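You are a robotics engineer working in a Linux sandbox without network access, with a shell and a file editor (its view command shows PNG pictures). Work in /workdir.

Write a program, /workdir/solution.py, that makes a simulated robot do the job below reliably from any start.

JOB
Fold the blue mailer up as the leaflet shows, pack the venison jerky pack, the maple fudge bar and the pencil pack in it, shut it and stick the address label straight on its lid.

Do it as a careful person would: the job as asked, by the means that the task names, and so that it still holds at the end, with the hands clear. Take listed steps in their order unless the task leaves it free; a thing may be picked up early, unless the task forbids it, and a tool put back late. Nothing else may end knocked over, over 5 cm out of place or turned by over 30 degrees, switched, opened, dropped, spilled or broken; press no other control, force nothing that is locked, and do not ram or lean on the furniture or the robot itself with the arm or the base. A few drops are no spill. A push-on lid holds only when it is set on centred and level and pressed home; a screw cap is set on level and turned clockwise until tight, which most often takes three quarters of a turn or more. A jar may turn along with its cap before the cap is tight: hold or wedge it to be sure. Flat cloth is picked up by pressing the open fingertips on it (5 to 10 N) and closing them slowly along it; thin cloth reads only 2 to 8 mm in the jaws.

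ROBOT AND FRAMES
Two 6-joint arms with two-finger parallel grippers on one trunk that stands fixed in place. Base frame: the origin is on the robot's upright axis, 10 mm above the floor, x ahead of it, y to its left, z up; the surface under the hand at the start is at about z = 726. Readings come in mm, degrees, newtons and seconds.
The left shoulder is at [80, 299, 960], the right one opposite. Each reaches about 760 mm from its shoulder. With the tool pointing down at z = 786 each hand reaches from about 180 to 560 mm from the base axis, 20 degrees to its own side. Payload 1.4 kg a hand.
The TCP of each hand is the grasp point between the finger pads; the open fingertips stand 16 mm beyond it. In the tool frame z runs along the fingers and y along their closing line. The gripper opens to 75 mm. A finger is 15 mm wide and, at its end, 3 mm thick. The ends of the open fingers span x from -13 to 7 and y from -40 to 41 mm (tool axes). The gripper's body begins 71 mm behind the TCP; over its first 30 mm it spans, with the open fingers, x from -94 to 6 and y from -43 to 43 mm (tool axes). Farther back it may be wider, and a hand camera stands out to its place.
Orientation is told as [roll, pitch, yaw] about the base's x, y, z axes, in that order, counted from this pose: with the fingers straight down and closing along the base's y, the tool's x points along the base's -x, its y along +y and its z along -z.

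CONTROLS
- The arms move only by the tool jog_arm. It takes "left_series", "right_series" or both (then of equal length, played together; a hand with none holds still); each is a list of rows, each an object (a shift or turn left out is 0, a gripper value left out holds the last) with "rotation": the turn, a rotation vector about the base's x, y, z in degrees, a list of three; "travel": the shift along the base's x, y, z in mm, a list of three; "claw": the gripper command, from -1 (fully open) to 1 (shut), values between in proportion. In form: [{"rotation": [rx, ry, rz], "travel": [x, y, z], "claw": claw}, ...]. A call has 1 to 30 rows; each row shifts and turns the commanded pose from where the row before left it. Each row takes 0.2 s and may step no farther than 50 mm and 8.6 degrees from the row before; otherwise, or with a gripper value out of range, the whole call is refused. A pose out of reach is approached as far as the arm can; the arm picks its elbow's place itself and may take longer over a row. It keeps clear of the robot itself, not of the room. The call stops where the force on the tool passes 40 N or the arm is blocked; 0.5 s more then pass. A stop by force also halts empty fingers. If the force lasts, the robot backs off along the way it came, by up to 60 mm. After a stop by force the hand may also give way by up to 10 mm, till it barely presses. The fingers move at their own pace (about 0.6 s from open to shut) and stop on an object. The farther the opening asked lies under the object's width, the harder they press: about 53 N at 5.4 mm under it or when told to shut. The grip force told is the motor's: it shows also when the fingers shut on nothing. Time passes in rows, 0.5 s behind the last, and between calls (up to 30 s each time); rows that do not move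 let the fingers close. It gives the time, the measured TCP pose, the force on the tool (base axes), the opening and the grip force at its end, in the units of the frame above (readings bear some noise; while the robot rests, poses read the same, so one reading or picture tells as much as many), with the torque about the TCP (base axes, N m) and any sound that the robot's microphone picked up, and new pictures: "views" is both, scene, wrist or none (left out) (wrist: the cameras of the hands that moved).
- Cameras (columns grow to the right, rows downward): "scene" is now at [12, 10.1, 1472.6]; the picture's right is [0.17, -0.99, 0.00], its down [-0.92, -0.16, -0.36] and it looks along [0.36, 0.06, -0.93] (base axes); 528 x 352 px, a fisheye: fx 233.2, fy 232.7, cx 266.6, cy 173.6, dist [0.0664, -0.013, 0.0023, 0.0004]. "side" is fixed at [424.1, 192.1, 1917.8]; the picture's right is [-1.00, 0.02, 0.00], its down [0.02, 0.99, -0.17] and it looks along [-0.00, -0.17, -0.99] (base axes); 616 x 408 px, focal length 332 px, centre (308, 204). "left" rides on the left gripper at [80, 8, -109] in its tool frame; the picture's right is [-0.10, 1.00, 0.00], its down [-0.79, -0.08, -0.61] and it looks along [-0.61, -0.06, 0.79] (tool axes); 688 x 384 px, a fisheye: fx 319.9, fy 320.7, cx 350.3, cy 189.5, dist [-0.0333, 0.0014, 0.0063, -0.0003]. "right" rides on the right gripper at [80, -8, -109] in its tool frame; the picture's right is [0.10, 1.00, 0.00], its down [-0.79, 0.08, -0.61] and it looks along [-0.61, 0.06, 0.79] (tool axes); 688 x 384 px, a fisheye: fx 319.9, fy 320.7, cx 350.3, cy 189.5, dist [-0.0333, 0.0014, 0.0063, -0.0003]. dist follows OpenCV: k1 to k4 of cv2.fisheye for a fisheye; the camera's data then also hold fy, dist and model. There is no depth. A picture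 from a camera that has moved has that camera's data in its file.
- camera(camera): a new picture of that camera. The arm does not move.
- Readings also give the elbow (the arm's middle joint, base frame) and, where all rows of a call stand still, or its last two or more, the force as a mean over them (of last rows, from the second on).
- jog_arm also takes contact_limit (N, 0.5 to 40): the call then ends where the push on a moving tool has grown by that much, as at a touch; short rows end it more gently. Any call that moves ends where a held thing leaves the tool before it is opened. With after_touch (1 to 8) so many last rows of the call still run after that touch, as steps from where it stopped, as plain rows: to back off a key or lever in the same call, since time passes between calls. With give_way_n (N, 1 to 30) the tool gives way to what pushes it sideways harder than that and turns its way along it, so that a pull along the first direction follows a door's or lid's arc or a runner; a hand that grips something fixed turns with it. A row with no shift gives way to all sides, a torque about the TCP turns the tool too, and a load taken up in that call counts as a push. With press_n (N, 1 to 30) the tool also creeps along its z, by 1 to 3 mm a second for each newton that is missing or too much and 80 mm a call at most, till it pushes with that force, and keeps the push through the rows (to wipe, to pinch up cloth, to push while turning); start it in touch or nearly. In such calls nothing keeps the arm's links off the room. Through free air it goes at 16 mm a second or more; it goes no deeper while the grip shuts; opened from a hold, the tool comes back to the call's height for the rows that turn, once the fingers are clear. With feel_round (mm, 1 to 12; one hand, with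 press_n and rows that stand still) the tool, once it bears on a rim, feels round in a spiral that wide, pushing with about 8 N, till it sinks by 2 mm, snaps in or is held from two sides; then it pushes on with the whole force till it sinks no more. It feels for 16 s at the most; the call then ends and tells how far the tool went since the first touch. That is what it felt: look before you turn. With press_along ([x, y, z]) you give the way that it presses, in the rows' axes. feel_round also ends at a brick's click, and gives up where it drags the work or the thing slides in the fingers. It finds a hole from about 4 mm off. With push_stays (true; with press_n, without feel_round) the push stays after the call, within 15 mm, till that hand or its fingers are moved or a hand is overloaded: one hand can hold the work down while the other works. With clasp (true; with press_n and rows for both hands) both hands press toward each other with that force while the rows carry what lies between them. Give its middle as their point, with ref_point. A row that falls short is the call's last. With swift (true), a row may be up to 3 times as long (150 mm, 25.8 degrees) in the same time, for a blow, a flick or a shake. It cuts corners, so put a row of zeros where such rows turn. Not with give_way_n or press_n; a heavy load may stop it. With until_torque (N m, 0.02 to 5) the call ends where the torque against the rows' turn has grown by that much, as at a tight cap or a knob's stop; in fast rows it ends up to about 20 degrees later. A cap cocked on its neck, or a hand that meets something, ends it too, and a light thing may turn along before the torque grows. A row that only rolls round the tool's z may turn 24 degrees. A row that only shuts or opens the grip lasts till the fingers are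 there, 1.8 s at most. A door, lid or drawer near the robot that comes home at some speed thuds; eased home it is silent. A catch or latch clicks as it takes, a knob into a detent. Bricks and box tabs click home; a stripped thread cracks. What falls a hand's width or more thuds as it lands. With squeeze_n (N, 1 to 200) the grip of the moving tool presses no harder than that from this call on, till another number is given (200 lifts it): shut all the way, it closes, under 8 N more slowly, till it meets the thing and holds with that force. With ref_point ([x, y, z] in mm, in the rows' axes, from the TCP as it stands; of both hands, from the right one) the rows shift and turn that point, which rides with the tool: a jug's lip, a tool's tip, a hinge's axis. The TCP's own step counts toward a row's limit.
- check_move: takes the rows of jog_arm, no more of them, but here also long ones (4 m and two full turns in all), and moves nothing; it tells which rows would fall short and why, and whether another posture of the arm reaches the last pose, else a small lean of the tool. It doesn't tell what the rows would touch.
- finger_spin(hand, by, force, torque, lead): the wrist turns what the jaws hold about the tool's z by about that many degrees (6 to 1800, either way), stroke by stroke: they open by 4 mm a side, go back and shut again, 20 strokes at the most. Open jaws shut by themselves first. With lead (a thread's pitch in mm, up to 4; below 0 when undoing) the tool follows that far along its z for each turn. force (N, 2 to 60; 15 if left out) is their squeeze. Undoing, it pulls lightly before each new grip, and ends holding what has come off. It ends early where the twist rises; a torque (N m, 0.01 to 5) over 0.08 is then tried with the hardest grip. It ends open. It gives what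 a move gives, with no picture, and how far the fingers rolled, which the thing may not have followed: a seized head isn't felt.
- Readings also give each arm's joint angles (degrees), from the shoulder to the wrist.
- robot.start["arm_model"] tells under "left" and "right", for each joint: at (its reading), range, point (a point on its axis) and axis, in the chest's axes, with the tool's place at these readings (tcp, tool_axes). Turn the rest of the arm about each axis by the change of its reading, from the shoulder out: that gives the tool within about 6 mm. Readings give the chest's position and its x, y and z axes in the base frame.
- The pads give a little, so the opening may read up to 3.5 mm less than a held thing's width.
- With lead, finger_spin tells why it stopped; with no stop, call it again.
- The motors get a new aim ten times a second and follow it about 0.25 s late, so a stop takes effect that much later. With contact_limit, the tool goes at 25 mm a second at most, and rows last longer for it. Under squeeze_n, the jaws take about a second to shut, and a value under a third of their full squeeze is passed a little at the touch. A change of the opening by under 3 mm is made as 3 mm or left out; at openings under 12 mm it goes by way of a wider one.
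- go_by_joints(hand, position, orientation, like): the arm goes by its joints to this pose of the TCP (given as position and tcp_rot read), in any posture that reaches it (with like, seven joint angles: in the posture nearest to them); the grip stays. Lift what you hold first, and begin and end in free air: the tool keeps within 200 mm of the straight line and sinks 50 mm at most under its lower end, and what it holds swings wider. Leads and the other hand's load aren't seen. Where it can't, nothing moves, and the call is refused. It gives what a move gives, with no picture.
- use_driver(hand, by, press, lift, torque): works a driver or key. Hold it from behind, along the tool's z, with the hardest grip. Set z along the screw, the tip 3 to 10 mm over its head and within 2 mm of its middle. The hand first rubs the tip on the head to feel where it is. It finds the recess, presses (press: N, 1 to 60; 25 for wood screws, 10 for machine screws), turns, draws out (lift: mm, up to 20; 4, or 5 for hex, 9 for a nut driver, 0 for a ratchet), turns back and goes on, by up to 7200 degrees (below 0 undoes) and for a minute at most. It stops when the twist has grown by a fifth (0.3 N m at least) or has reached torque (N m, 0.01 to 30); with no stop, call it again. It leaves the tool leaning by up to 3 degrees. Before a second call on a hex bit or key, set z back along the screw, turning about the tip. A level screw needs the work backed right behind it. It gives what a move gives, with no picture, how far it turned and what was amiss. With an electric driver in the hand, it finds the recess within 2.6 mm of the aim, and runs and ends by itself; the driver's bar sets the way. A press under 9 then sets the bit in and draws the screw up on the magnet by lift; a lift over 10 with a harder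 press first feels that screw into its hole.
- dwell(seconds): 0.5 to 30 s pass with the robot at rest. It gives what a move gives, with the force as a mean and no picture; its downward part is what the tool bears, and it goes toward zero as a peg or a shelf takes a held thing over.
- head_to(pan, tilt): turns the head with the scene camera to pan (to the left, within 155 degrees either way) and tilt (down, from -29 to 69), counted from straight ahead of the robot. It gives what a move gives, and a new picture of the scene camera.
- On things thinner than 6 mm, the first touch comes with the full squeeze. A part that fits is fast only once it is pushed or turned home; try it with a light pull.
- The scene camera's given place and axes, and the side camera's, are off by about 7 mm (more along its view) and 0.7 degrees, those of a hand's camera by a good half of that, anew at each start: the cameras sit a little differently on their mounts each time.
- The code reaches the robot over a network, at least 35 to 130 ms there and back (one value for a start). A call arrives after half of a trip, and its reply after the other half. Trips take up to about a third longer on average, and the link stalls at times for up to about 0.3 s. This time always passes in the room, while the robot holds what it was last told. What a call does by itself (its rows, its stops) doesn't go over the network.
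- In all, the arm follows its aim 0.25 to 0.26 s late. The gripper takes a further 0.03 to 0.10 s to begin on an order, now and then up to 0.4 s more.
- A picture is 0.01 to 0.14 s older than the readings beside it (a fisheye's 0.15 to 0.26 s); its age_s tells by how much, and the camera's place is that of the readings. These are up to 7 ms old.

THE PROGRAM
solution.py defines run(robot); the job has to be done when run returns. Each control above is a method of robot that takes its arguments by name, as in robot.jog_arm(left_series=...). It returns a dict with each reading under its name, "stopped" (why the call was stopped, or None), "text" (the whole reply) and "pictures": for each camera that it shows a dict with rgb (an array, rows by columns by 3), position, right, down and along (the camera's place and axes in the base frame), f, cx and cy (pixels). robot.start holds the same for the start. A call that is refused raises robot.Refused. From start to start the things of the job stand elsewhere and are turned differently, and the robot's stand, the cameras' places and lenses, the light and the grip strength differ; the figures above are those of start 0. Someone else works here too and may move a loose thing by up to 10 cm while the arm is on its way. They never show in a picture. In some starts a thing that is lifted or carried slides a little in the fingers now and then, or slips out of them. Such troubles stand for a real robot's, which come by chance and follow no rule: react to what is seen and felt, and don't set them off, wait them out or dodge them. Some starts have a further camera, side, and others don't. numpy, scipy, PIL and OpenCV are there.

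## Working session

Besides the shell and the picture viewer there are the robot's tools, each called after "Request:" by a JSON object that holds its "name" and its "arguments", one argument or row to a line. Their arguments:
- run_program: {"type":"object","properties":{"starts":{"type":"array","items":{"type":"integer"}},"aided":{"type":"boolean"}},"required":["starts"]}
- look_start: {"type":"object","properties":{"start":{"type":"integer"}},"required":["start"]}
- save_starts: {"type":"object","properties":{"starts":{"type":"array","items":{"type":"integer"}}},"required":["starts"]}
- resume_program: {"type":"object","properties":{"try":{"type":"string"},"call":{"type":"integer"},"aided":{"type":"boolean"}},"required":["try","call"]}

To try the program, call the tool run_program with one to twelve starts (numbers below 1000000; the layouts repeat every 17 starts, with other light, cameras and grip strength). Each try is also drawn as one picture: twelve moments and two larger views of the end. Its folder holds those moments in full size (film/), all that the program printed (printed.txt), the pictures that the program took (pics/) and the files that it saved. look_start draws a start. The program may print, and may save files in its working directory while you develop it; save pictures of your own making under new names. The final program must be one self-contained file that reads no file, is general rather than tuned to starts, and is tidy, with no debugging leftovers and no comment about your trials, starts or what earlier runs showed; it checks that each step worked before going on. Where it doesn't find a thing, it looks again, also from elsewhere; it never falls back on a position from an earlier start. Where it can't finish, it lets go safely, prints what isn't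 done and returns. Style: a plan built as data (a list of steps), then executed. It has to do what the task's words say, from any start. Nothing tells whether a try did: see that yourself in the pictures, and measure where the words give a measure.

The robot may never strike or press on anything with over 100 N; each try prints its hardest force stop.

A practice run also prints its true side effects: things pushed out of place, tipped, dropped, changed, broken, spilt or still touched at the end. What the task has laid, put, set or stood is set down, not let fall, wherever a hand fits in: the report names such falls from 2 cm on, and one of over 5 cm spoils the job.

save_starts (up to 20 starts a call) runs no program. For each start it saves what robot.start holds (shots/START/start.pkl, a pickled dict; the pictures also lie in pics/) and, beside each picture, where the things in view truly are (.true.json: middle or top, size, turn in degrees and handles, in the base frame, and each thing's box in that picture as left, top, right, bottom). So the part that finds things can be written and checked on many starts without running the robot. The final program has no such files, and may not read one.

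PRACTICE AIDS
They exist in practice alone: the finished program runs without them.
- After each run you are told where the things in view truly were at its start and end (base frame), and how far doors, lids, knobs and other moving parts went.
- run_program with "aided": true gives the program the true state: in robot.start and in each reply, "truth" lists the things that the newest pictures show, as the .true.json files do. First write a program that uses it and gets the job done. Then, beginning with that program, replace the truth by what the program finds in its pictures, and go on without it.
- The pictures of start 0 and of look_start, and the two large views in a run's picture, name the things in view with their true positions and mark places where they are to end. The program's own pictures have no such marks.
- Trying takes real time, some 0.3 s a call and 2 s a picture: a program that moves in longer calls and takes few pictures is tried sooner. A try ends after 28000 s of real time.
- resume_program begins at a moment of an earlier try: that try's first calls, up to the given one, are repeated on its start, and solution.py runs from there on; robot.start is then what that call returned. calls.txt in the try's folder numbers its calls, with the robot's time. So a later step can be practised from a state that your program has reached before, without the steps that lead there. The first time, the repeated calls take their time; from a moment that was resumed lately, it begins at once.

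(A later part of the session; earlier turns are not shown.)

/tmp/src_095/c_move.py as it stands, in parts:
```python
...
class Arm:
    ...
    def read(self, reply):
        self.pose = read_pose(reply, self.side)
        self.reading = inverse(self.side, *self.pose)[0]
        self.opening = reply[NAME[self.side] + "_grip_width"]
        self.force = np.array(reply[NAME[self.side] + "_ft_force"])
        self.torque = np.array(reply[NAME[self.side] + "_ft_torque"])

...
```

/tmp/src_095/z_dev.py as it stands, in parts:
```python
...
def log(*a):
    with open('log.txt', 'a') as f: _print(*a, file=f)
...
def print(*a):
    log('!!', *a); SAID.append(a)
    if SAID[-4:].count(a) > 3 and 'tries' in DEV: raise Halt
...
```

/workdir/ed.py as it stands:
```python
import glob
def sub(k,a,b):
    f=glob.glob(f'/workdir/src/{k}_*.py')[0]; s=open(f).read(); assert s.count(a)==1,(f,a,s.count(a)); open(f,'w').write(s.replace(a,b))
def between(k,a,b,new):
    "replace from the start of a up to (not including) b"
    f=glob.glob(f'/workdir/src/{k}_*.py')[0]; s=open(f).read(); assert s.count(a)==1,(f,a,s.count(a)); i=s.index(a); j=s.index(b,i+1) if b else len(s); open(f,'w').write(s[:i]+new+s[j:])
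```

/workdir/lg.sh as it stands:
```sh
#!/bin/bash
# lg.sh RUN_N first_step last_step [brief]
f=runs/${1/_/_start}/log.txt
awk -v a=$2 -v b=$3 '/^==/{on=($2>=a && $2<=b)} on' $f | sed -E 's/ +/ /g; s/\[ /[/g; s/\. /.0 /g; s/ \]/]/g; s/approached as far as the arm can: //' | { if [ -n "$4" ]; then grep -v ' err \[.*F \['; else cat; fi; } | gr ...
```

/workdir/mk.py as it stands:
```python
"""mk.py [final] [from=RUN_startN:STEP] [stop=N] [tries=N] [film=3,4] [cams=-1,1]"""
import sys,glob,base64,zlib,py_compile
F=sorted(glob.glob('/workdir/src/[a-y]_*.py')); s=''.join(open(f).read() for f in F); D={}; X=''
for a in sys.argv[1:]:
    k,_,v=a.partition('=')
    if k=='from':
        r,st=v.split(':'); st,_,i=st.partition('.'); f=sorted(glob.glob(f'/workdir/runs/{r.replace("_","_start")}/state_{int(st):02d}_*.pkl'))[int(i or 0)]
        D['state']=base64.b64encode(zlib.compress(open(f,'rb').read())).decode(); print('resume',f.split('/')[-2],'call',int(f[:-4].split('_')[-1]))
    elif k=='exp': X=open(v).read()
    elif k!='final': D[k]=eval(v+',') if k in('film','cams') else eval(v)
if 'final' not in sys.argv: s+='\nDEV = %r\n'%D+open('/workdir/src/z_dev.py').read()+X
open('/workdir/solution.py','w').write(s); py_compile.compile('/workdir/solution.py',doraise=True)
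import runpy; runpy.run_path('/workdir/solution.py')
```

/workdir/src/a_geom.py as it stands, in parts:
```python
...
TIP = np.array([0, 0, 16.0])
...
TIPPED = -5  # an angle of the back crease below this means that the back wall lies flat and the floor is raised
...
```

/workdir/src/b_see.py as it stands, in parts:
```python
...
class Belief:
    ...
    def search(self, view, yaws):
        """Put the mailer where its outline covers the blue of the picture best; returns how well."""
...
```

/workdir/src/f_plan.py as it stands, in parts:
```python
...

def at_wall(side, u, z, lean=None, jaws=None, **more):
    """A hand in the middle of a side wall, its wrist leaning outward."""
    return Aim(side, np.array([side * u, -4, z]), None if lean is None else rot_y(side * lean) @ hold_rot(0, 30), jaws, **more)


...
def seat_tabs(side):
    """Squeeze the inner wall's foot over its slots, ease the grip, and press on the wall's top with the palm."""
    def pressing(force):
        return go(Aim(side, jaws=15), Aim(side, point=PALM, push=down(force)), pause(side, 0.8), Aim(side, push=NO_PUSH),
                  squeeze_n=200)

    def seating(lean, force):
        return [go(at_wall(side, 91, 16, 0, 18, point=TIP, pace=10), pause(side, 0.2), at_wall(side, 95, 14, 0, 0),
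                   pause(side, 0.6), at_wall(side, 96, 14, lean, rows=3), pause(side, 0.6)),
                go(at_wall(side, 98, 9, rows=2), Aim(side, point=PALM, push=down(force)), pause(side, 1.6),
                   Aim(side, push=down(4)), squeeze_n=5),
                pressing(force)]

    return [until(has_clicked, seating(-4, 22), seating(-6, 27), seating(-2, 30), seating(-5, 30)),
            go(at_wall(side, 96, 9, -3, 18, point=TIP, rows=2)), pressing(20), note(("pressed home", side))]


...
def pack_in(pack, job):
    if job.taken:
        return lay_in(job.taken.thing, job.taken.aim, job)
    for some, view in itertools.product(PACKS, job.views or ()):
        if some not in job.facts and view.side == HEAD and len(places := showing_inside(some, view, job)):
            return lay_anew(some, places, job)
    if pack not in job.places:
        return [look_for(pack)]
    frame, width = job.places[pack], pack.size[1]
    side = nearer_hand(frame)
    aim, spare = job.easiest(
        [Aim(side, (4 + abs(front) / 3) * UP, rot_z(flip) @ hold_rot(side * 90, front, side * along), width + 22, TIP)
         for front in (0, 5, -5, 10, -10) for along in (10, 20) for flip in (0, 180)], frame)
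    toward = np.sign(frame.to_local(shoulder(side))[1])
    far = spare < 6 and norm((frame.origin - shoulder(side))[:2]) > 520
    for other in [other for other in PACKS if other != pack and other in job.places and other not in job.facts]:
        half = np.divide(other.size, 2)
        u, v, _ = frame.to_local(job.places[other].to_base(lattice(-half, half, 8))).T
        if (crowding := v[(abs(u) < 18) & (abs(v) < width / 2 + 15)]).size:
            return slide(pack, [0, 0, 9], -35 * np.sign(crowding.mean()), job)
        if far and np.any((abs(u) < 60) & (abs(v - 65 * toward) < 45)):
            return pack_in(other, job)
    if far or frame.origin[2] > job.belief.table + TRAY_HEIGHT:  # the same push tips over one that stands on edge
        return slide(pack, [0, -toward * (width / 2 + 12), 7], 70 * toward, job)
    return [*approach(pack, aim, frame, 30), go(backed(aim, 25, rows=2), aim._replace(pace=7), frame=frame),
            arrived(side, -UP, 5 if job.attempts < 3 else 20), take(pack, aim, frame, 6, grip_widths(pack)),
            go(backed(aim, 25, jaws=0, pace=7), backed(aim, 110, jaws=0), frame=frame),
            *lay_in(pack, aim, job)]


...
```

```bash
cd /workdir && for r in 2035 2036 2037; do echo $r; ./lg.sh 095_$r 9 9 | grep -B3 -A12 -m1 "heard" | grep -v "^ [0-9]* t[0-9]* r " | cut -c1-130; done
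```

```text
2035
 306 t613 l [-90.6 -5.4 17.1] err [5.4 -1.4 3.1] F [-5.7 -6.8 4.6] g 8.8
 307 blue[380, -170, 736] y-122 t0 liw=108 lwt=72
 307 t616 l [-87.3 -50.8 80.3] err [3.4 0.4 1.9] F [-2.2 -5.0 2.9] g 10.6
 308 liw=94 lwt=86 heard click, click
 308 t619 l [-90.5 -52.5 77.5] err [0.2 -1.3 -0.9] F [0.5 -2.9 -1.8] g 14.6
 309 t620 l [-96.6 -5.8 8.8] err [-0.6 -1.8 -0.2] F [1.0 3.7 -1.8] g 17.6
 310 t623 l [-91.4 -52.9 79.4] err [1.0 -1.7 0.7] F [-1.4 -1.5 -2.3] g 14.6
 311 t626 l [-92.3 -4.3 110.6] err [2.7 -0.3 0.6] F [3.5 6.5 -0.2] g 29.6
 312 rbe=85
 313 fw=89 bw=91
 318 inspect 0.90 [378.7 -169.7 732.7 -122.1] err [-1.3 0.3 -2.3 -0.1] lwt 91/84 liw 91/95 fit 0.89
2036
 256 t516 l [-79.4 -0.9 18.1] err [4.6 3.1 3.1] F [-0.6 0.4 2.0] g 31.4
 257 blue[363, -137, 742] y-94 t0 liw=110 lwt=70
 257 t519 l [-89.5 -1.1 17.5] err [6.5 2.9 3.5] F [-5.3 -1.6 3.2] g 8.8
 258 liw=98 lwt=82 heard click, click
 258 t523 l [-87.7 -47.6 80.5] err [5.5 3.6 1.9] F [-1.0 -1.5 9.1] g 9.8
 259 ["left hand out of reach, row 1 (row 1: the arm can't take that pose from this posture; short by 0.0 mm and 3.0 degrees)"]
 260 liw=90 lwt=89
 260 t528 l [-88.8 -49.8 79.8] err [4.3 1.4 1.2] F [-1.0 -1.2 2.0] g 14.6
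 261 t529 l [-91.3 1.4 13.2] err [4.7 5.4 4.2] F [4.6 1.9 3.4] g 17.6
 262 blue[362, -137, 742] y-94 t0
 262 t531 l [-91.7 -50.0 79.7] err [0.7 1.2 1.0] F [-4.4 -3.4 4.4] g 14.7
 263 blue[363, -137, 742] y-94 t0
 263 t534 l [-97.2 -5.7 109.9] err [-2.2 -1.7 -0.1] F [4.5 3.6 -1.0] g 29.8
 264 blue[364, -137, 742] y-93 t0 rbe=86
 265 bw=90 fw=88
2037
 241 t479 l [-82.4 0.7 18.2] err [1.6 4.7 3.2] F [-1.8 -1.9 1.7] g 31.5
 242 blue[368, -98, 735] y-94 t0 liw=111 lwt=69
 242 t482 l [-91.3 -0.3 17.6] err [4.7 3.7 3.6] F [-7.2 -3.2 4.7] g 8.7
 243 blue[368, -98, 734] y-94 t0 liw=100 lwt=80 heard click, click
 243 t485 l [-88.7 -46.6 81.2] err [4.5 4.6 2.6] F [-1.7 -3.8 4.9] g 9.6
 244 liw=87 lwt=93
 244 t488 l [-90.4 -46.9 80.7] err [2.8 4.3 2.1] F [-0.4 -0.7 1.5] g 14.7
 245 t489 l [-94.8 0.3 11.1] err [1.2 4.3 2.1] F [0.4 -0.8 0.4] g 17.7
 246 t492 l [-91.3 -48.5 80.5] err [1.1 2.7 1.9] F [4.2 2.6 -1.7] g 14.7
 247 t494 l [-96.7 -4.3 110.7] err [-1.7 -0.3 0.7] F [0.4 0.0 -2.9] g 29.7
 248 rbe=86
 249 bw=91 fw=88
 254 inspect 0.95 [365.9 -99.6 732.4 -93.7] err [-2.1 -1.6 -0.6 0.3] fit 0.96
```

```bash
cd /workdir && cat > /tmp/t.py <<'EOF'
import glob,re
for s,st in (('l',9),('r',11)):
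    o=[]
    for d in sorted(glob.glob('runs/09[15]_start*/log.txt')):
        t=open(d).read(); m=re.search(r'== %d .*?(?=\n== 1|\Z)'%st,t,re.S)
        if not m or 'heard' not in m[0]: continue
        a=None; last=None
        for l in m[0].split('\n'):
            g=re.search(s+r'wt=(\d+)',l)
            if g: a=int(g[1])
            g=re.search(r' %s \[(\S+) (\S+) (\S+)\] err.* g ([\d.]+)$'%s,re.sub(r'\[ ','[',re.sub(' +',' ',l)).replace(' ]',']'))
            if g and float(g[2])<-40 and 13<float(g[4])<16: last=(round(float(g[2])),abs(round(float(g[1]))),a)
        e=re.findall(s+r'wt=(\d+)',t)[-1]
        if last: o.append((*last,e))
    print(s,' '.join('%d,%d:%d>%s'%x for x in sorted(o)))
EOF
python3 /tmp/t.py; grep -n "^PALM\|^TIP\|PALM =" src/*.py
```

```text
l -53,91:86>81 -51,91:80>86 -51,92:89>89 -50,90:93>93 -50,90:95>95 -50,92:89>89 -50,93:93>93 -50,93:93>93 -49,90:92>92 -49,91:93>93 -49,91:93>93 -49,91:93>93 -49,91:94>94 -48,88:94>94 -48,88:95>95 -48,89:94>90 -48,90:93>93 -48,91:93>93 -48,92:93>93 -48,93:91>91 -47,90:92>92 -47,93:94>94 -46,89:93>94
r -50,90:92>92 -49,89:93>93 -49,89:93>93 -49,90:92>92 -49,90:92>92 -49,90:92>92 -49,90:93>93 -49,90:93>93 -49,92:93>93 -49,92:93>93 -48,90:92>92 -48,90:92>92 -48,90:92>92 -48,90:92>92 -48,90:93>93 -48,92:92>92 -48,92:92>92 -47,90:92>92 -47,90:92>92 -47,90:93>93 -47,91:92>92 -47,91:92>92 -45,89:93>93
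src/a_geom.py:107:TIP = np.array([0, 0, 16.0])
src/a_geom.py:109:PALM = np.array([6, 0, -68.0])
src/a_geom.py:262:TIPPED = -5  # an angle of the back crease below this means that the back wall lies flat and the floor is raised
```

```bash
cd /workdir && cat > /tmp/e1.py <<'EOF'
from ed import *
sub('f','def at_wall(side, u, z, lean=None, jaws=None, **more):','def at_wall(side, u, z, lean=None, jaws=None, v=-4, **more):')
sub('f','np.array([side * u, -4, z]), None if','np.array([side * u, v, z]), None if')
sub('f','at_wall(side, 96, 9, -3, 18, point=TIP, rows=2)','at_wall(side, 96, 9, -3, 18, v=2, point=TIP, rows=3)')
sub('f','70 * toward, job)','88 * toward, job)')
sub('f','(abs(v - 65 * toward) < 45)','(abs(v - 70 * toward) < 50)')
EOF
./py /tmp/e1.py; python3 mk.py; rm -rf /tmp/src_097; cp -r src /tmp/src_097
```

```text
(no output)
```

Request:
{"name": "run_program", "arguments": {
  "starts": [2034,2039,2040,2043,2045,2049,2052,2053,2055,2061],
  "aided": true
}}

```text
start 2034: the program ran to its end; ended at 922 s after 462 calls; force stops 0; side effects: none; picture: runs/097_start2034/film.png
truly, at the start (base frame, mm): blue mailer middle [352.0, -4.0, 733.0], turned -89.0 degrees; venison jerky pack middle [437.0, 415.0, 743.0], turned -109.0 degrees; blue mailer inside top [356.0, -4.0, 734.0], turned -89.0 degrees; maple fudge bar middle [511.0, 386.0, 743.0], turned -111.0 degrees; pencil pack middle [586.0, 357.0, 743.0], turned -113.0 degrees; address label middle [381.0, -385.0, 806.0], turned -88.0 degrees; blue mailer front wall middle [256.0, -6.0, 733.0], turned to 0.0 degrees (shut 90.0, open 0.0); blue mailer right front ear middle [260.0, -127.0, 733.0], turned to -0.0 degrees (shut 90.0, open 0.0); blue mailer right outer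 wall middle [354.0, -139.0, 733.0], turned to -0.0 degrees (shut 90.0, open 0.0); blue mailer left front ear middle [255.0, 116.0, 733.0], turned to -0.0 degrees (shut 90.0, open 0.0); blue mailer right wall top middle [355.0, -179.0, 733.0], turned to 0.0 degrees (shut 90.0, open 0.0); blue mailer back wall middle [447.0, -2.0, 733.0], turned to -0.0 degrees (shut 90.0, open 0.0); blue mailer left outer wall middle [349.0, 131.0, 733.0], turned to -0.0 degrees (shut 90.0, open 0.0); blue mailer right back ear middle [448.0, -123.0, 733.0], turned to 0.0 degrees (shut 90.0, open 0.0); blue mailer right inner wall middle [356.0, -218.0, 733.0], turned to 0.0 degrees (shut 90.0, open 0.0); blue mailer left wall top middle [348.0, 171.0, 733.0], turned to 0.0 degrees (shut 90.0, open 0.0)
truly, at the end (base frame, mm): blue mailer middle [423.0, -10.0, 733.0], turned -87.0 degrees; venison jerky pack middle [430.0, -8.0, 742.0], turned 93.0 degrees; blue mailer inside top [427.0, -10.0, 734.0], turned -87.0 degrees; maple fudge bar middle [428.0, -9.0, 758.0], turned 92.0 degrees; pencil pack middle [431.0, -9.0, 774.0], turned 93.0 degrees; address label middle [422.0, -34.0, 805.0], turned -88.0 degrees; label feeder middle [422.0, -384.0, 769.0], turned -88.0 degrees; treat tray middle [511.0, 386.0, 736.0], turned -111.0 degrees; blue mailer left wall top middle [418.0, 85.0, 806.0], turned to 93.2 degrees (shut 90.0, open 0.0); blue mailer right wall top middle [427.0, -105.0, 806.0], turned to 90.2 degrees (shut 90.0, open 0.0); blue mailer left outer wall middle [418.0, 88.0, 769.0], turned to 89.6 degrees (shut 90.0, open 0.0); blue mailer left front ear middle [385.0, 83.0, 768.0], turned to 89.5 degrees (shut 90.0, open 0.0); blue mailer left lid wing middle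 [420.0, 77.0, 776.0], turned to 89.2 degrees (shut 90.0, open 0.0); blue mailer left inner wall middle [418.0, 81.0, 769.0], turned to 86.2 degrees (shut 90.0, open 0.0); blue mailer left back ear middle [450.0, 86.0, 767.0], turned to 89.5 degrees (shut 90.0, open 0.0); blue mailer right outer wall middle [427.0, -109.0, 769.0], turned to 89.6 degrees (shut 90.0, open 0.0)
truly, parts that move: blue mailer front wall turns from 90 (shut) to 0 (open) degrees: 0 at the start, 0 to 145.8 on the way, 89.3 at the end; blue mailer right front ear turns from 90 (shut) to 0 (open) degrees: -0 at the start, -25.3 to 143.6 on the way, 89.5 at the end; blue mailer right outer wall turns from 90 (shut) to 0 (open) degrees: -0 at the start, -0 to 90.3 on the way, 89.6 at the end; blue mailer left front ear turns from 90 (shut) to 0 (open) degrees: -0 at the start, -25.3 to 143.5 on the way, 89.5 at the end; blue mailer right wall top turns from 90 (shut) to 0 (open) degrees: 0 at the start, 0 to 98 on the way, 90.2 at the end; blue mailer back wall turns from 90 (shut) to 0 (open) degrees: -0 at the start, -0 to 91 on the way, 91 at the end; blue mailer left outer wall turns from 90 (shut) to 0 (open) degrees: -0 at the start, -0 to 90.3 on the way, 89.6 at the end; blue mailer right back ear turns from 90 (shut) to 0 (open) degrees: 0 at the start, 0 to 145.4 on the way, 89.5 at the end

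start 2039: the program ran to its end; ended at 1042 s after 538 calls; force stops 0; side effects: none; picture: runs/097_start2039/film.png
truly, at the start (base frame, mm): blue mailer middle [315.0, -69.0, 738.0], turned -73.0 degrees; venison jerky pack middle [536.0, 314.0, 748.0], turned 75.0 degrees; blue mailer inside top [319.0, -68.0, 739.0], turned -73.0 degrees; maple fudge bar middle [460.0, 337.0, 748.0], turned 73.0 degrees; pencil pack middle [383.0, 360.0, 748.0], turned 71.0 degrees; address label middle [352.0, -402.0, 811.0], turned -104.0 degrees; blue mailer right outer wall middle [355.0, -198.0, 738.0], turned to -0.0 degrees (shut 90.0, open 0.0); blue mailer front wall middle [224.0, -98.0, 738.0], turned to 0.0 degrees (shut 90.0, open 0.0); blue mailer right front ear middle [261.0, -213.0, 738.0], turned to -0.0 degrees (shut 90.0, open 0.0); blue mailer back wall middle [406.0, -41.0, 738.0], turned to -0.0 degrees (shut 90.0, open 0.0); blue mailer right wall top middle [367.0, -236.0, 738.0], turned to 0.0 degrees (shut 90.0, open 0.0); blue mailer right back ear middle [441.0, -157.0, 738.0], turned to 0.0 degrees (shut 90.0, open 0.0); blue mailer right inner wall middle [379.0, -274.0, 738.0], turned to 0.0 degrees (shut 90.0, open 0.0); blue mailer left outer wall middle [275.0, 60.0, 738.0], turned to -0.0 degrees (shut 90.0, open 0.0); blue mailer left front ear middle [189.0, 19.0, 738.0], turned to -0.0 degrees (shut 90.0, open 0.0); blue mailer left back ear middle [369.0, 75.0, 738.0], turned to 0.0 degrees (shut 90.0, open 0.0)
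truly, at the end (base frame, mm): blue mailer middle [448.0, -4.0, 738.0], turned -82.0 degrees; venison jerky pack middle [455.0, -4.0, 747.0], turned -82.0 degrees; maple fudge bar middle [454.0, -3.0, 763.0], turned -82.0 degrees; pencil pack middle [453.0, -1.0, 779.0], turned -82.0 degrees; address label middle [454.0, -26.0, 810.0], turned -85.0 degrees; label feeder middle [393.0, -412.0, 774.0], turned -102.0 degrees; treat tray middle [460.0, 337.0, 741.0], turned 73.0 degrees; blue mailer left wall top middle [435.0, 90.0, 811.0], turned to 89.7 degrees (shut 90.0, open 0.0); blue mailer right wall top middle [461.0, -98.0, 811.0], turned to 92.0 degrees (shut 90.0, open 0.0); blue mailer left outer wall middle [435.0, 94.0, 775.0], turned to 89.6 degrees (shut 90.0, open 0.0); blue mailer left lid wing middle [438.0, 83.0, 781.0], turned to 89.2 degrees (shut 90.0, open 0.0); blue mailer left front ear middle [403.0, 86.0, 773.0], turned to 89.5 degrees (shut 90.0, open 0.0); blue mailer left inner wall middle [436.0, 87.0, 775.0], turned to 89.7 degrees (shut 90.0, open 0.0); blue mailer left back ear middle [467.0, 95.0, 773.0], turned to 89.5 degrees (shut 90.0, open 0.0); blue mailer right outer wall middle [461.0, -102.0, 775.0], turned to 89.6 degrees (shut 90.0, open 0.0); blue mailer right inner wall middle [460.0, -95.0, 775.0], turned to 87.5 degrees (shut 90.0, open 0.0)
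truly, parts that move: blue mailer right outer wall turns from 90 (shut) to 0 (open) degrees: -0 at the start, -0.6 to 90.3 on the way, 89.6 at the end; blue mailer front wall turns from 90 (shut) to 0 (open) degrees: 0 at the start, 0 to 147.2 on the way, 89.4 at the end; blue mailer right front ear turns from 90 (shut) to 0 (open) degrees: -0 at the start, -27.9 to 143.7 on the way, 89.5 at the end; blue mailer back wall turns from 90 (shut) to 0 (open) degrees: -0 at the start, -0 to 91.1 on the way, 90.8 at the end; blue mailer right wall top turns from 90 (shut) to 0 (open) degrees: 0 at the start, 0 to 99.1 on the way, 92 at the end; blue mailer right back ear turns from 90 (shut) to 0 (open) degrees: 0 at the start, 0 to 148.1 on the way, 89.5 at the end; blue mailer right inner wall turns from 90 (shut) to 0 (open) degrees: 0 at the start, 0 to 103.8 on the way, 87.5 at the end; blue mailer left outer wall turns from 90 (shut) to 0 (open) degrees: -0 at the start, -0 to 90.3 on the way, 89.6 at the end

start 2040: the program ran to its end; ended at 943 s after 480 calls; force stops 0; side effects: none; picture: runs/097_start2040/film.png
truly, at the start (base frame, mm): blue mailer middle [344.0, 66.0, 730.0], turned -126.0 degrees; venison jerky pack middle [338.0, 408.0, 741.0], turned -72.0 degrees; blue mailer inside top [347.0, 64.0, 732.0], turned -126.0 degrees; maple fudge bar middle [415.0, 430.0, 741.0], turned -74.0 degrees; pencil pack middle [492.0, 452.0, 741.0], turned -76.0 degrees; address label middle [300.0, -380.0, 804.0], turned -94.0 degrees; blue mailer right outer wall middle [265.0, -43.0, 730.0], turned to -0.0 degrees (shut 90.0, open 0.0); blue mailer right wall top middle [241.0, -76.0, 730.0], turned to 0.0 degrees (shut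 90.0, open 0.0); blue mailer right front ear middle [196.0, 23.0, 730.0], turned to -0.0 degrees (shut 90.0, open 0.0); blue mailer right inner wall middle [218.0, -107.0, 730.0], turned to 0.0 degrees (shut 90.0, open 0.0); blue mailer right back ear middle [349.0, -87.0, 730.0], turned to 0.0 degrees (shut 90.0, open 0.0); blue mailer front wall middle [266.0, 122.0, 730.0], turned to 0.0 degrees (shut 90.0, open 0.0); blue mailer back wall middle [421.0, 10.0, 730.0], turned to -0.0 degrees (shut 90.0, open 0.0); blue mailer right lid wing middle [430.0, -137.0, 730.0], turned to 0.0 degrees (shut 90.0, open 0.0); blue mailer lid middle [497.0, -44.0, 730.0], turned to -0.0 degrees (shut 90.0, open 0.0); blue mailer left front ear middle [338.0, 220.0, 730.0], turned to -0.0 degrees (shut 90.0, open 0.0)
truly, at the end (base frame, mm): blue mailer middle [417.0, -10.0, 730.0], turned -78.0 degrees; venison jerky pack middle [423.0, -4.0, 740.0], turned 102.0 degrees; blue mailer inside top [421.0, -9.0, 732.0], turned -78.0 degrees; maple fudge bar middle [423.0, -3.0, 756.0], turned 102.0 degrees; pencil pack middle [422.0, -7.0, 772.0], turned 102.0 degrees; address label middle [421.0, -32.0, 803.0], turned -79.0 degrees; label feeder middle [340.0, -383.0, 766.0], turned -94.0 degrees; treat tray middle [414.0, 430.0, 733.0], turned -74.0 degrees; blue mailer left wall top middle [397.0, 83.0, 803.0], turned to 90.3 degrees (shut 90.0, open 0.0); blue mailer right wall top middle [438.0, -103.0, 803.0], turned to 91.0 degrees (shut 90.0, open 0.0); blue mailer right front ear middle [405.0, -110.0, 766.0], turned to 89.5 degrees (shut 90.0, open 0.0); blue mailer left outer wall middle [396.0, 86.0, 767.0], turned to 89.6 degrees (shut 90.0, open 0.0); blue mailer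 left back ear middle [428.0, 90.0, 765.0], turned to 89.5 degrees (shut 90.0, open 0.0); blue mailer right outer wall middle [438.0, -106.0, 767.0], turned to 89.6 degrees (shut 90.0, open 0.0); blue mailer left lid wing middle [400.0, 76.0, 774.0], turned to 89.2 degrees (shut 90.0, open 0.0); blue mailer left inner wall middle [398.0, 79.0, 767.0], turned to 89.1 degrees (shut 90.0, open 0.0)
truly, parts that move: blue mailer right outer wall turns from 90 (shut) to 0 (open) degrees: -0 at the start, -0 to 90.3 on the way, 89.6 at the end; blue mailer right wall top turns from 90 (shut) to 0 (open) degrees: 0 at the start, 0 to 99.2 on the way, 91 at the end; blue mailer right front ear turns from 90 (shut) to 0 (open) degrees: -0 at the start, -32.3 to 143.9 on the way, 89.5 at the end; blue mailer right inner wall turns from 90 (shut) to 0 (open) degrees: 0 at the start, 0 to 104.6 on the way, 88.5 at the end; blue mailer right back ear turns from 90 (shut) to 0 (open) degrees: 0 at the start, 0 to 148.5 on the way, 89.5 at the end; blue mailer front wall turns from 90 (shut) to 0 (open) degrees: 0 at the start, 0 to 148.3 on the way, 89.3 at the end; blue mailer back wall turns from 90 (shut) to 0 (open) degrees: -0 at the start, -0 to 91.4 on the way, 91 at the end; blue mailer right lid wing turns from 90 (shut) to 0 (open) degrees: 0 at the start, 0 to 91.3 on the way, 89.2 at the end

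start 2043: the program ran to its end; ended at 990 s after 496 calls; force stops 0; side effects: none; picture: runs/097_start2043/film.png
truly, at the start (base frame, mm): blue mailer middle [375.0, 26.0, 744.0], turned -102.0 degrees; venison jerky pack middle [339.0, 407.0, 754.0], turned -55.0 degrees; blue mailer inside top [379.0, 25.0, 745.0], turned -102.0 degrees; maple fudge bar middle [406.0, 450.0, 754.0], turned -57.0 degrees; pencil pack middle [473.0, 494.0, 754.0], turned -59.0 degrees; address label middle [373.0, -387.0, 817.0], turned -59.0 degrees; blue mailer front wall middle [282.0, 47.0, 744.0], turned to 0.0 degrees (shut 90.0, open 0.0); blue mailer right front ear middle [257.0, -72.0, 744.0], turned to -0.0 degrees (shut 90.0, open 0.0); treat tray middle [406.0, 450.0, 747.0], turned -57.0 degrees; blue mailer right outer wall middle [346.0, -106.0, 744.0], turned to -0.0 degrees (shut 90.0, open 0.0); blue mailer left inner wall middle [421.0, 235.0, 744.0], turned to 0.0 degrees (shut 90.0, open 0.0); blue mailer right wall top middle [337.0, -144.0, 744.0], turned to 0.0 degrees (shut 90.0, open 0.0); blue mailer left wall top middle [413.0, 197.0, 744.0], turned to 0.0 degrees (shut 90.0, open 0.0); blue mailer left front ear middle [309.0, 165.0, 744.0], turned to -0.0 degrees (shut 90.0, open 0.0); blue mailer right inner wall middle [329.0, -183.0, 744.0], turned to 0.0 degrees (shut 90.0, open 0.0); blue mailer back wall middle [468.0, 6.0, 744.0], turned to -0.0 degrees (shut 90.0, open 0.0)
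truly, at the end (base frame, mm): blue mailer middle [430.0, 31.0, 744.0], turned -76.0 degrees; venison jerky pack middle [436.0, 40.0, 753.0], turned 104.0 degrees; blue mailer inside top [434.0, 32.0, 745.0], turned -76.0 degrees; maple fudge bar middle [434.0, 38.0, 769.0], turned 104.0 degrees; pencil pack middle [434.0, 37.0, 785.0], turned 104.0 degrees; address label middle [434.0, 7.0, 816.0], turned -77.0 degrees; label feeder middle [407.0, -365.0, 780.0], turned -59.0 degrees; treat tray middle [406.0, 450.0, 747.0], turned -57.0 degrees; blue mailer left wall top middle [408.0, 124.0, 817.0], turned to 89.3 degrees (shut 90.0, open 0.0); blue mailer right wall top middle [453.0, -61.0, 817.0], turned to 90.6 degrees (shut 90.0, open 0.0); blue mailer right front ear middle [421.0, -69.0, 779.0], turned to 89.5 degrees (shut 90.0, open 0.0); blue mailer left outer wall middle [407.0, 127.0, 781.0], turned to 89.6 degrees (shut 90.0, open 0.0); blue mailer left back ear middle [439.0, 131.0, 778.0], turned to 89.5 degrees (shut 90.0, open 0.0); blue mailer left lid wing middle [411.0, 116.0, 787.0], turned to 89.2 degrees (shut 90.0, open 0.0); blue mailer right outer wall middle [454.0, -65.0, 781.0], turned to 89.6 degrees (shut 90.0, open 0.0); blue mailer left inner wall middle [409.0, 120.0, 781.0], turned to 90.1 degrees (shut 90.0, open 0.0)
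truly, parts that move: blue mailer front wall turns from 90 (shut) to 0 (open) degrees: 0 at the start, 0 to 147.9 on the way, 89.3 at the end; blue mailer right front ear turns from 90 (shut) to 0 (open) degrees: -0 at the start, -30.4 to 143.5 on the way, 89.5 at the end; blue mailer right outer wall turns from 90 (shut) to 0 (open) degrees: -0 at the start, -0 to 90.3 on the way, 89.6 at the end; blue mailer left inner wall turns from 90 (shut) to 0 (open) degrees: 0 at the start, 0 to 109.8 on the way, 90.1 at the end; blue mailer right wall top turns from 90 (shut) to 0 (open) degrees: 0 at the start, 0 to 99.2 on the way, 90.6 at the end; blue mailer left wall top turns from 90 (shut) to 0 (open) degrees: 0 at the start, 0 to 93.1 on the way, 89.3 at the end; blue mailer left front ear turns from 90 (shut) to 0 (open) degrees: -0 at the start, -30.4 to 143.6 on the way, 89.5 at the end; blue mailer right inner wall turns from 90 (shut) to 0 (open) degrees: 0 at the start, 0 to 102.6 on the way, 88.8 at the end

start 2045: the program ran to its end; ended at 955 s after 481 calls; force stops 0; side effects: none; picture: runs/097_start2045/film.png
truly, at the start (base frame, mm): blue mailer middle [339.0, -25.0, 746.0], turned -73.0 degrees; venison jerky pack middle [484.0, 369.0, 757.0], turned -4.0 degrees; blue mailer inside top [343.0, -24.0, 748.0], turned -73.0 degrees; maple fudge bar middle [492.0, 448.0, 757.0], turned -6.0 degrees; pencil pack middle [500.0, 528.0, 757.0], turned -8.0 degrees; address label middle [428.0, -342.0, 820.0], turned -65.0 degrees; label feeder middle [465.0, -326.0, 782.0], turned -65.0 degrees; blue mailer right inner wall middle [401.0, -230.0, 746.0], turned to 0.0 degrees (shut 90.0, open 0.0); blue mailer right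 wall top middle [390.0, -192.0, 746.0], turned to 0.0 degrees (shut 90.0, open 0.0); blue mailer right front ear middle [284.0, -168.0, 746.0], turned to -0.0 degrees (shut 90.0, open 0.0); blue mailer right outer wall middle [378.0, -154.0, 746.0], turned to -0.0 degrees (shut 90.0, open 0.0); blue mailer right back ear middle [464.0, -113.0, 746.0], turned to 0.0 degrees (shut 90.0, open 0.0); blue mailer front wall middle [248.0, -53.0, 746.0], turned to 0.0 degrees (shut 90.0, open 0.0); treat tray middle [492.0, 448.0, 749.0], turned -6.0 degrees; blue mailer left inner wall middle [276.0, 180.0, 746.0], turned to 0.0 degrees (shut 90.0, open 0.0)
truly, at the end (base frame, mm): blue mailer middle [426.0, 32.0, 746.0], turned -76.0 degrees; venison jerky pack middle [433.0, 33.0, 756.0], turned -76.0 degrees; blue mailer inside top [430.0, 33.0, 748.0], turned -76.0 degrees; maple fudge bar middle [431.0, 32.0, 772.0], turned -76.0 degrees; pencil pack middle [432.0, 32.0, 788.0], turned -76.0 degrees; address label middle [435.0, 7.0, 819.0], turned -76.0 degrees; label feeder middle [465.0, -326.0, 782.0], turned -65.0 degrees; treat tray middle [492.0, 448.0, 749.0], turned -6.0 degrees; blue mailer left wall top middle [403.0, 125.0, 819.0], turned to 90.5 degrees (shut 90.0, open 0.0); blue mailer right wall top middle [449.0, -60.0, 819.0], turned to 90.9 degrees (shut 90.0, open 0.0); blue mailer right front ear middle [417.0, -68.0, 782.0], turned to 89.5 degrees (shut 90.0, open 0.0); blue mailer left outer wall middle [403.0, 128.0, 783.0], turned to 89.6 degrees (shut 90.0, open 0.0); blue mailer left back ear middle [434.0, 132.0, 781.0], turned to 89.5 degrees (shut 90.0, open 0.0); blue mailer left lid wing middle [407.0, 117.0, 790.0], turned to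 89.2 degrees (shut 90.0, open 0.0); blue mailer right outer wall middle [450.0, -63.0, 783.0], turned to 89.6 degrees (shut 90.0, open 0.0); blue mailer left inner wall middle [404.0, 121.0, 783.0], turned to 89.0 degrees (shut 90.0, open 0.0)
truly, parts that move: blue mailer right inner wall turns from 90 (shut) to 0 (open) degrees: 0 at the start, 0 to 105.3 on the way, 88.6 at the end; blue mailer right wall top turns from 90 (shut) to 0 (open) degrees: 0 at the start, 0 to 99.1 on the way, 90.9 at the end; blue mailer right front ear turns from 90 (shut) to 0 (open) degrees: -0 at the start, -43.9 to 144.2 on the way, 89.5 at the end; blue mailer right outer wall turns from 90 (shut) to 0 (open) degrees: -0 at the start, -0 to 90.3 on the way, 89.6 at the end; blue mailer right back ear turns from 90 (shut) to 0 (open) degrees: 0 at the start, 0 to 146.6 on the way, 89.5 at the end; blue mailer front wall turns from 90 (shut) to 0 (open) degrees: 0 at the start, 0 to 151.1 on the way, 89.3 at the end; blue mailer left inner wall turns from 90 (shut) to 0 (open) degrees: 0 at the start, 0 to 106.6 on the way, 89 at the end; blue mailer left wall top turns from 90 (shut) to 0 (open) degrees: 0 at the start, 0 to 98.3 on the way, 90.5 at the end

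start 2049: the program ran to its end; ended at 932 s after 476 calls; force stops 0; side effects: none; picture: runs/097_start2049/film.png
truly, at the start (base frame, mm): blue mailer middle [424.0, -51.0, 742.0], turned -81.0 degrees; venison jerky pack middle [502.0, 322.0, 753.0], turned -91.0 degrees; blue mailer inside top [428.0, -50.0, 744.0], turned -81.0 degrees; maple fudge bar middle [582.0, 319.0, 753.0], turned -93.0 degrees; pencil pack middle [662.0, 315.0, 753.0], turned -95.0 degrees; address label middle [437.0, -421.0, 816.0], turned -116.0 degrees; blue mailer front wall middle [330.0, -66.0, 742.0], turned to 0.0 degrees (shut 90.0, open 0.0); blue mailer right front ear middle [351.0, -186.0, 742.0], turned to -0.0 degrees (shut 90.0, open 0.0); blue mailer right outer wall middle [446.0, -184.0, 742.0], turned to -0.0 degrees (shut 90.0, open 0.0); blue mailer left front ear middle [312.0, 54.0, 742.0], turned to -0.0 degrees (shut 90.0, open 0.0); blue mailer right wall top middle [452.0, -224.0, 742.0], turned to 0.0 degrees (shut 90.0, open 0.0); blue mailer left outer wall middle [402.0, 82.0, 742.0], turned to -0.0 degrees (shut 90.0, open 0.0); blue mailer right inner wall middle [459.0, -262.0, 742.0], turned to 0.0 degrees (shut 90.0, open 0.0); blue mailer back wall middle [519.0, -36.0, 742.0], turned to -0.0 degrees (shut 90.0, open 0.0); blue mailer right back ear middle [537.0, -156.0, 742.0], turned to 0.0 degrees (shut 90.0, open 0.0); blue mailer left wall top middle [396.0, 121.0, 742.0], turned to 0.0 degrees (shut 90.0, open 0.0)
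truly, at the end (base frame, mm): blue mailer middle [428.0, -17.0, 742.0], turned -90.0 degrees; venison jerky pack middle [437.0, -15.0, 752.0], turned 90.0 degrees; blue mailer inside top [432.0, -17.0, 744.0], turned -90.0 degrees; maple fudge bar middle [435.0, -15.0, 768.0], turned -90.0 degrees; pencil pack middle [436.0, -15.0, 784.0], turned 90.0 degrees; address label middle [425.0, -38.0, 815.0], turned -90.0 degrees; label feeder middle [473.0, -438.0, 778.0], turned -116.0 degrees; blue mailer left wall top middle [427.0, 78.0, 815.0], turned to 91.0 degrees (shut 90.0, open 0.0); blue mailer right wall top middle [428.0, -112.0, 815.0], turned to 91.1 degrees (shut 90.0, open 0.0); treat tray middle [582.0, 319.0, 745.0], turned -93.0 degrees; blue mailer left outer wall middle [427.0, 81.0, 779.0], turned to 89.6 degrees (shut 90.0, open 0.0); blue mailer right outer wall middle [428.0, -116.0, 779.0], turned to 89.6 degrees (shut 90.0, open 0.0); blue mailer left front ear middle [394.0, 78.0, 778.0], turned to 89.5 degrees (shut 90.0, open 0.0); blue mailer left lid wing middle [429.0, 70.0, 786.0], turned to 89.2 degrees (shut 90.0, open 0.0); blue mailer left inner wall middle [427.0, 74.0, 779.0], turned to 88.4 degrees (shut 90.0, open 0.0); blue mailer right lid wing middle [429.0, -104.0, 786.0], turned to 89.2 degrees (shut 90.0, open 0.0)
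truly, parts that move: blue mailer front wall turns from 90 (shut) to 0 (open) degrees: 0 at the start, 0 to 152.7 on the way, 89.3 at the end; blue mailer right front ear turns from 90 (shut) to 0 (open) degrees: -0 at the start, -49.6 to 143.6 on the way, 89.5 at the end; blue mailer right outer wall turns from 90 (shut) to 0 (open) degrees: -0 at the start, -0 to 90.3 on the way, 89.6 at the end; blue mailer left front ear turns from 90 (shut) to 0 (open) degrees: -0 at the start, -49.6 to 143.5 on the way, 89.5 at the end; blue mailer right wall top turns from 90 (shut) to 0 (open) degrees: 0 at the start, 0 to 99 on the way, 91.1 at the end; blue mailer left outer wall turns from 90 (shut) to 0 (open) degrees: -0 at the start, -0 to 90.3 on the way, 89.6 at the end; blue mailer right inner wall turns from 90 (shut) to 0 (open) degrees: 0 at the start, 0 to 106.8 on the way, 88.3 at the end; blue mailer back wall turns from 90 (shut) to 0 (open) degrees: -0 at the start, -0 to 91.1 on the way, 91 at the end

start 2052: the program ran to its end; ended at 1088 s after 539 calls; force stops 0; side effects: none; picture: runs/097_start2052/film.png
truly, at the start (base frame, mm): blue mailer middle [262.0, -180.0, 737.0], turned -84.0 degrees; venison jerky pack middle [415.0, 198.0, 748.0], turned -14.0 degrees; blue mailer inside top [266.0, -179.0, 739.0], turned -84.0 degrees; maple fudge bar middle [437.0, 275.0, 748.0], turned -16.0 degrees; pencil pack middle [460.0, 352.0, 748.0], turned -18.0 degrees; address label middle [295.0, -488.0, 811.0], turned -96.0 degrees; blue mailer right back ear middle [369.0, -290.0, 737.0], turned to 0.0 degrees (shut 90.0, open 0.0); blue mailer right lid wing middle [463.0, -272.0, 737.0], turned to 0.0 degrees (shut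 90.0, open 0.0); blue mailer back wall middle [357.0, -169.0, 737.0], turned to -0.0 degrees (shut 90.0, open 0.0); blue mailer lid middle [450.0, -158.0, 737.0], turned to -0.0 degrees (shut 90.0, open 0.0); blue mailer left inner wall middle [238.0, 33.0, 737.0], turned to 0.0 degrees (shut 90.0, open 0.0); blue mailer right outer wall middle [277.0, -314.0, 737.0], turned to -0.0 degrees (shut 90.0, open 0.0); blue mailer right wall top middle [281.0, -353.0, 737.0], turned to 0.0 degrees (shut 90.0, open 0.0); blue mailer left wall top middle [242.0, -6.0, 737.0], turned to 0.0 degrees (shut 90.0, open 0.0); blue mailer right inner wall middle [286.0, -392.0, 737.0], turned to 0.0 degrees (shut 90.0, open 0.0); blue mailer left back ear middle [342.0, -48.0, 737.0], turned to 0.0 degrees (shut 90.0, open 0.0)
truly, at the end (base frame, mm): blue mailer middle [423.0, -5.0, 737.0], turned -87.0 degrees; venison jerky pack middle [428.0, -8.0, 747.0], turned -87.0 degrees; maple fudge bar middle [427.0, -9.0, 763.0], turned -87.0 degrees; pencil pack middle [426.0, -8.0, 779.0], turned -87.0 degrees; address label middle [419.0, -32.0, 810.0], turned -88.0 degrees; treat tray middle [437.0, 275.0, 740.0], turned -16.0 degrees; label feeder middle [335.0, -492.0, 773.0], turned -96.0 degrees; blue mailer left wall top middle [418.0, 90.0, 810.0], turned to 90.0 degrees (shut 90.0, open 0.0); blue mailer right wall top middle [428.0, -100.0, 810.0], turned to 90.5 degrees (shut 90.0, open 0.0); blue mailer left outer wall middle [418.0, 94.0, 774.0], turned to 89.6 degrees (shut 90.0, open 0.0); blue mailer right front ear middle [395.0, -101.0, 773.0], turned to 89.5 degrees (shut 90.0, open 0.0); blue mailer left front ear middle [385.0, 89.0, 773.0], turned to 89.5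 degrees (shut 90.0, open 0.0); blue mailer right outer wall middle [428.0, -103.0, 774.0], turned to 89.6 degrees (shut 90.0, open 0.0); blue mailer left lid wing middle [420.0, 83.0, 781.0], turned to 89.2 degrees (shut 90.0, open 0.0); blue mailer left inner wall middle [418.0, 87.0, 774.0], turned to 89.5 degrees (shut 90.0, open 0.0); blue mailer left back ear middle [450.0, 92.0, 772.0], turned to 89.5 degrees (shut 90.0, open 0.0)
truly, parts that move: blue mailer right back ear turns from 90 (shut) to 0 (open) degrees: 0 at the start, 0 to 146.5 on the way, 89.5 at the end; blue mailer right lid wing turns from 90 (shut) to 0 (open) degrees: 0 at the start, 0 to 91.9 on the way, 89.2 at the end; blue mailer back wall turns from 90 (shut) to 0 (open) degrees: -0 at the start, -0 to 91.4 on the way, 91 at the end; blue mailer lid turns from 90 (shut) to 0 (open) degrees: -0 at the start, -0 to 91.4 on the way, 91.4 at the end; blue mailer left inner wall turns from 90 (shut) to 0 (open) degrees: 0 at the start, 0 to 108.4 on the way, 89.5 at the end; blue mailer right outer wall turns from 90 (shut) to 0 (open) degrees: -0 at the start, -0.7 to 90.3 on the way, 89.6 at the end; blue mailer right wall top turns from 90 (shut) to 0 (open) degrees: 0 at the start, 0 to 99.1 on the way, 90.5 at the end; blue mailer left wall top turns from 90 (shut) to 0 (open) degrees: 0 at the start, 0 to 92.6 on the way, 90 at the end

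start 2053: the program ran to its end; ended at 964 s after 498 calls; force stops 0; side effects: none; picture: runs/097_start2053/film.png
truly, at the start (base frame, mm): blue mailer middle [439.0, -124.0, 729.0], turned -108.0 degrees; venison jerky pack middle [594.0, 281.0, 739.0], turned 102.0 degrees; blue mailer inside top [443.0, -125.0, 730.0], turned -108.0 degrees; maple fudge bar middle [515.0, 267.0, 739.0], turned 100.0 degrees; pencil pack middle [436.0, 253.0, 739.0], turned 98.0 degrees; address label middle [438.0, -474.0, 802.0], turned -105.0 degrees; blue mailer right inner wall middle [372.0, -327.0, 729.0], turned to 0.0 degrees (shut 90.0, open 0.0); label feeder middle [477.0, -485.0, 765.0], turned -105.0 degrees; blue mailer right wall top middle [384.0, -290.0, 729.0], turned to 0.0 degrees (shut 90.0, open 0.0); blue mailer right outer wall middle [397.0, -252.0, 729.0], turned to -0.0 degrees (shut 90.0, open 0.0); blue mailer right front ear middle [312.0, -210.0, 729.0], turned to -0.0 degrees (shut 90.0, open 0.0); blue mailer right back ear middle [490.0, -268.0, 729.0], turned to 0.0 degrees (shut 90.0, open 0.0); treat tray middle [515.0, 267.0, 732.0], turned 100.0 degrees; blue mailer right lid wing middle [583.0, -291.0, 729.0], turned to 0.0 degrees (shut 90.0, open 0.0); blue mailer front wall middle [348.0, -94.0, 729.0], turned to 0.0 degrees (shut 90.0, open 0.0)
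truly, at the end (base frame, mm): blue mailer middle [427.0, 8.0, 729.0], turned -81.0 degrees; venison jerky pack middle [433.0, 6.0, 738.0], turned 98.0 degrees; blue mailer inside top [431.0, 9.0, 730.0], turned -81.0 degrees; maple fudge bar middle [432.0, 12.0, 754.0], turned -81.0 degrees; pencil pack middle [434.0, 12.0, 770.0], turned -81.0 degrees; address label middle [430.0, -19.0, 801.0], turned -82.0 degrees; treat tray middle [515.0, 267.0, 732.0], turned 100.0 degrees; label feeder middle [477.0, -485.0, 765.0], turned -105.0 degrees; blue mailer left wall top middle [412.0, 102.0, 802.0], turned to 88.2 degrees (shut 90.0, open 0.0); blue mailer right wall top middle [441.0, -86.0, 802.0], turned to 90.3 degrees (shut 90.0, open 0.0); blue mailer left outer wall middle [412.0, 106.0, 766.0], turned to 89.6 degrees (shut 90.0, open 0.0); blue mailer right front ear middle [409.0, -91.0, 764.0], turned to 89.5 degrees (shut 90.0, open 0.0); blue mailer left back ear middle [444.0, 107.0, 763.0], turned to 89.5 degrees (shut 90.0, open 0.0); blue mailer left lid wing middle [415.0, 95.0, 772.0], turned to 89.2 degrees (shut 90.0, open 0.0); blue mailer right outer wall middle [442.0, -89.0, 766.0], turned to 89.6 degrees (shut 90.0, open 0.0); blue mailer left inner wall middle [413.0, 99.0, 766.0], turned to 91.3 degrees (shut 90.0, open 0.0)
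truly, parts that move: blue mailer right inner wall turns from 90 (shut) to 0 (open) degrees: 0 at the start, 0 to 105.8 on the way, 89.2 at the end; blue mailer right wall top turns from 90 (shut) to 0 (open) degrees: 0 at the start, 0 to 98.9 on the way, 90.3 at the end; blue mailer right outer wall turns from 90 (shut) to 0 (open) degrees: -0 at the start, -0 to 90.3 on the way, 89.6 at the end; blue mailer right front ear turns from 90 (shut) to 0 (open) degrees: -0 at the start, -27.9 to 142.9 on the way, 89.5 at the end; blue mailer right back ear turns from 90 (shut) to 0 (open) degrees: 0 at the start, 0 to 148.4 on the way, 89.5 at the end; blue mailer right lid wing turns from 90 (shut) to 0 (open) degrees: 0 at the start, 0 to 91.1 on the way, 89.2 at the end; blue mailer front wall turns from 90 (shut) to 0 (open) degrees: 0 at the start, 0 to 147.2 on the way, 89.3 at the end; blue mailer left front ear turns from 90 (shut) to 0 (open) degrees: -0 at the start, -27.9 to 143.9 on the way, 89.5 at the end

start 2055: the program ran to its end; ended at 903 s after 464 calls; force stops 0; side effects: none; picture: runs/097_start2055/film.png
truly, at the start (base frame, mm): blue mailer middle [423.0, -9.0, 730.0], turned -82.0 degrees; venison jerky pack middle [531.0, 293.0, 741.0], turned -62.0 degrees; blue mailer inside top [427.0, -9.0, 732.0], turned -82.0 degrees; maple fudge bar middle [603.0, 328.0, 741.0], turned -64.0 degrees; pencil pack middle [675.0, 363.0, 741.0], turned -66.0 degrees; address label middle [422.0, -466.0, 804.0], turned -98.0 degrees; blue mailer front wall middle [329.0, -23.0, 730.0], turned to 0.0 degrees (shut 90.0, open 0.0); blue mailer right front ear middle [347.0, -143.0, 730.0], turned to -0.0 degrees (shut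 90.0, open 0.0); blue mailer right outer wall middle [442.0, -143.0, 730.0], turned to -0.0 degrees (shut 90.0, open 0.0); blue mailer right wall top middle [447.0, -183.0, 730.0], turned to 0.0 degrees (shut 90.0, open 0.0); blue mailer left front ear middle [313.0, 98.0, 730.0], turned to -0.0 degrees (shut 90.0, open 0.0); blue mailer right inner wall middle [453.0, -222.0, 730.0], turned to 0.0 degrees (shut 90.0, open 0.0); blue mailer back wall middle [518.0, 4.0, 730.0], turned to -0.0 degrees (shut 90.0, open 0.0); blue mailer right back ear middle [533.0, -117.0, 730.0], turned to 0.0 degrees (shut 90.0, open 0.0); blue mailer left outer wall middle [404.0, 124.0, 730.0], turned to -0.0 degrees (shut 90.0, open 0.0); blue mailer left wall top middle [399.0, 164.0, 730.0], turned to 0.0 degrees (shut 90.0, open 0.0)
truly, at the end (base frame, mm): blue mailer middle [431.0, 1.0, 730.0], turned -88.0 degrees; venison jerky pack middle [439.0, 1.0, 740.0], turned -88.0 degrees; blue mailer inside top [435.0, 1.0, 732.0], turned -88.0 degrees; maple fudge bar middle [438.0, 1.0, 756.0], turned -89.0 degrees; pencil pack middle [436.0, 1.0, 772.0], turned -89.0 degrees; address label middle [427.0, -24.0, 802.0], turned -89.0 degrees; label feeder middle [462.0, -472.0, 766.0], turned -98.0 degrees; blue mailer left wall top middle [428.0, 96.0, 803.0], turned to 90.8 degrees (shut 90.0, open 0.0); blue mailer right wall top middle [435.0, -95.0, 803.0], turned to 92.0 degrees (shut 90.0, open 0.0); blue mailer left outer wall middle [428.0, 99.0, 767.0], turned to 89.6 degrees (shut 90.0, open 0.0); blue mailer right outer wall middle [435.0, -98.0, 767.0], turned to 89.6 degrees (shut 90.0, open 0.0); blue mailer right front ear middle [402.0, -96.0, 766.0], turned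 to 89.5 degrees (shut 90.0, open 0.0); blue mailer left front ear middle [395.0, 94.0, 766.0], turned to 89.5 degrees (shut 90.0, open 0.0); treat tray middle [602.0, 327.0, 733.0], turned -64.0 degrees; blue mailer left lid wing middle [430.0, 88.0, 774.0], turned to 89.2 degrees (shut 90.0, open 0.0); blue mailer left inner wall middle [428.0, 92.0, 767.0], turned to 88.6 degrees (shut 90.0, open 0.0)
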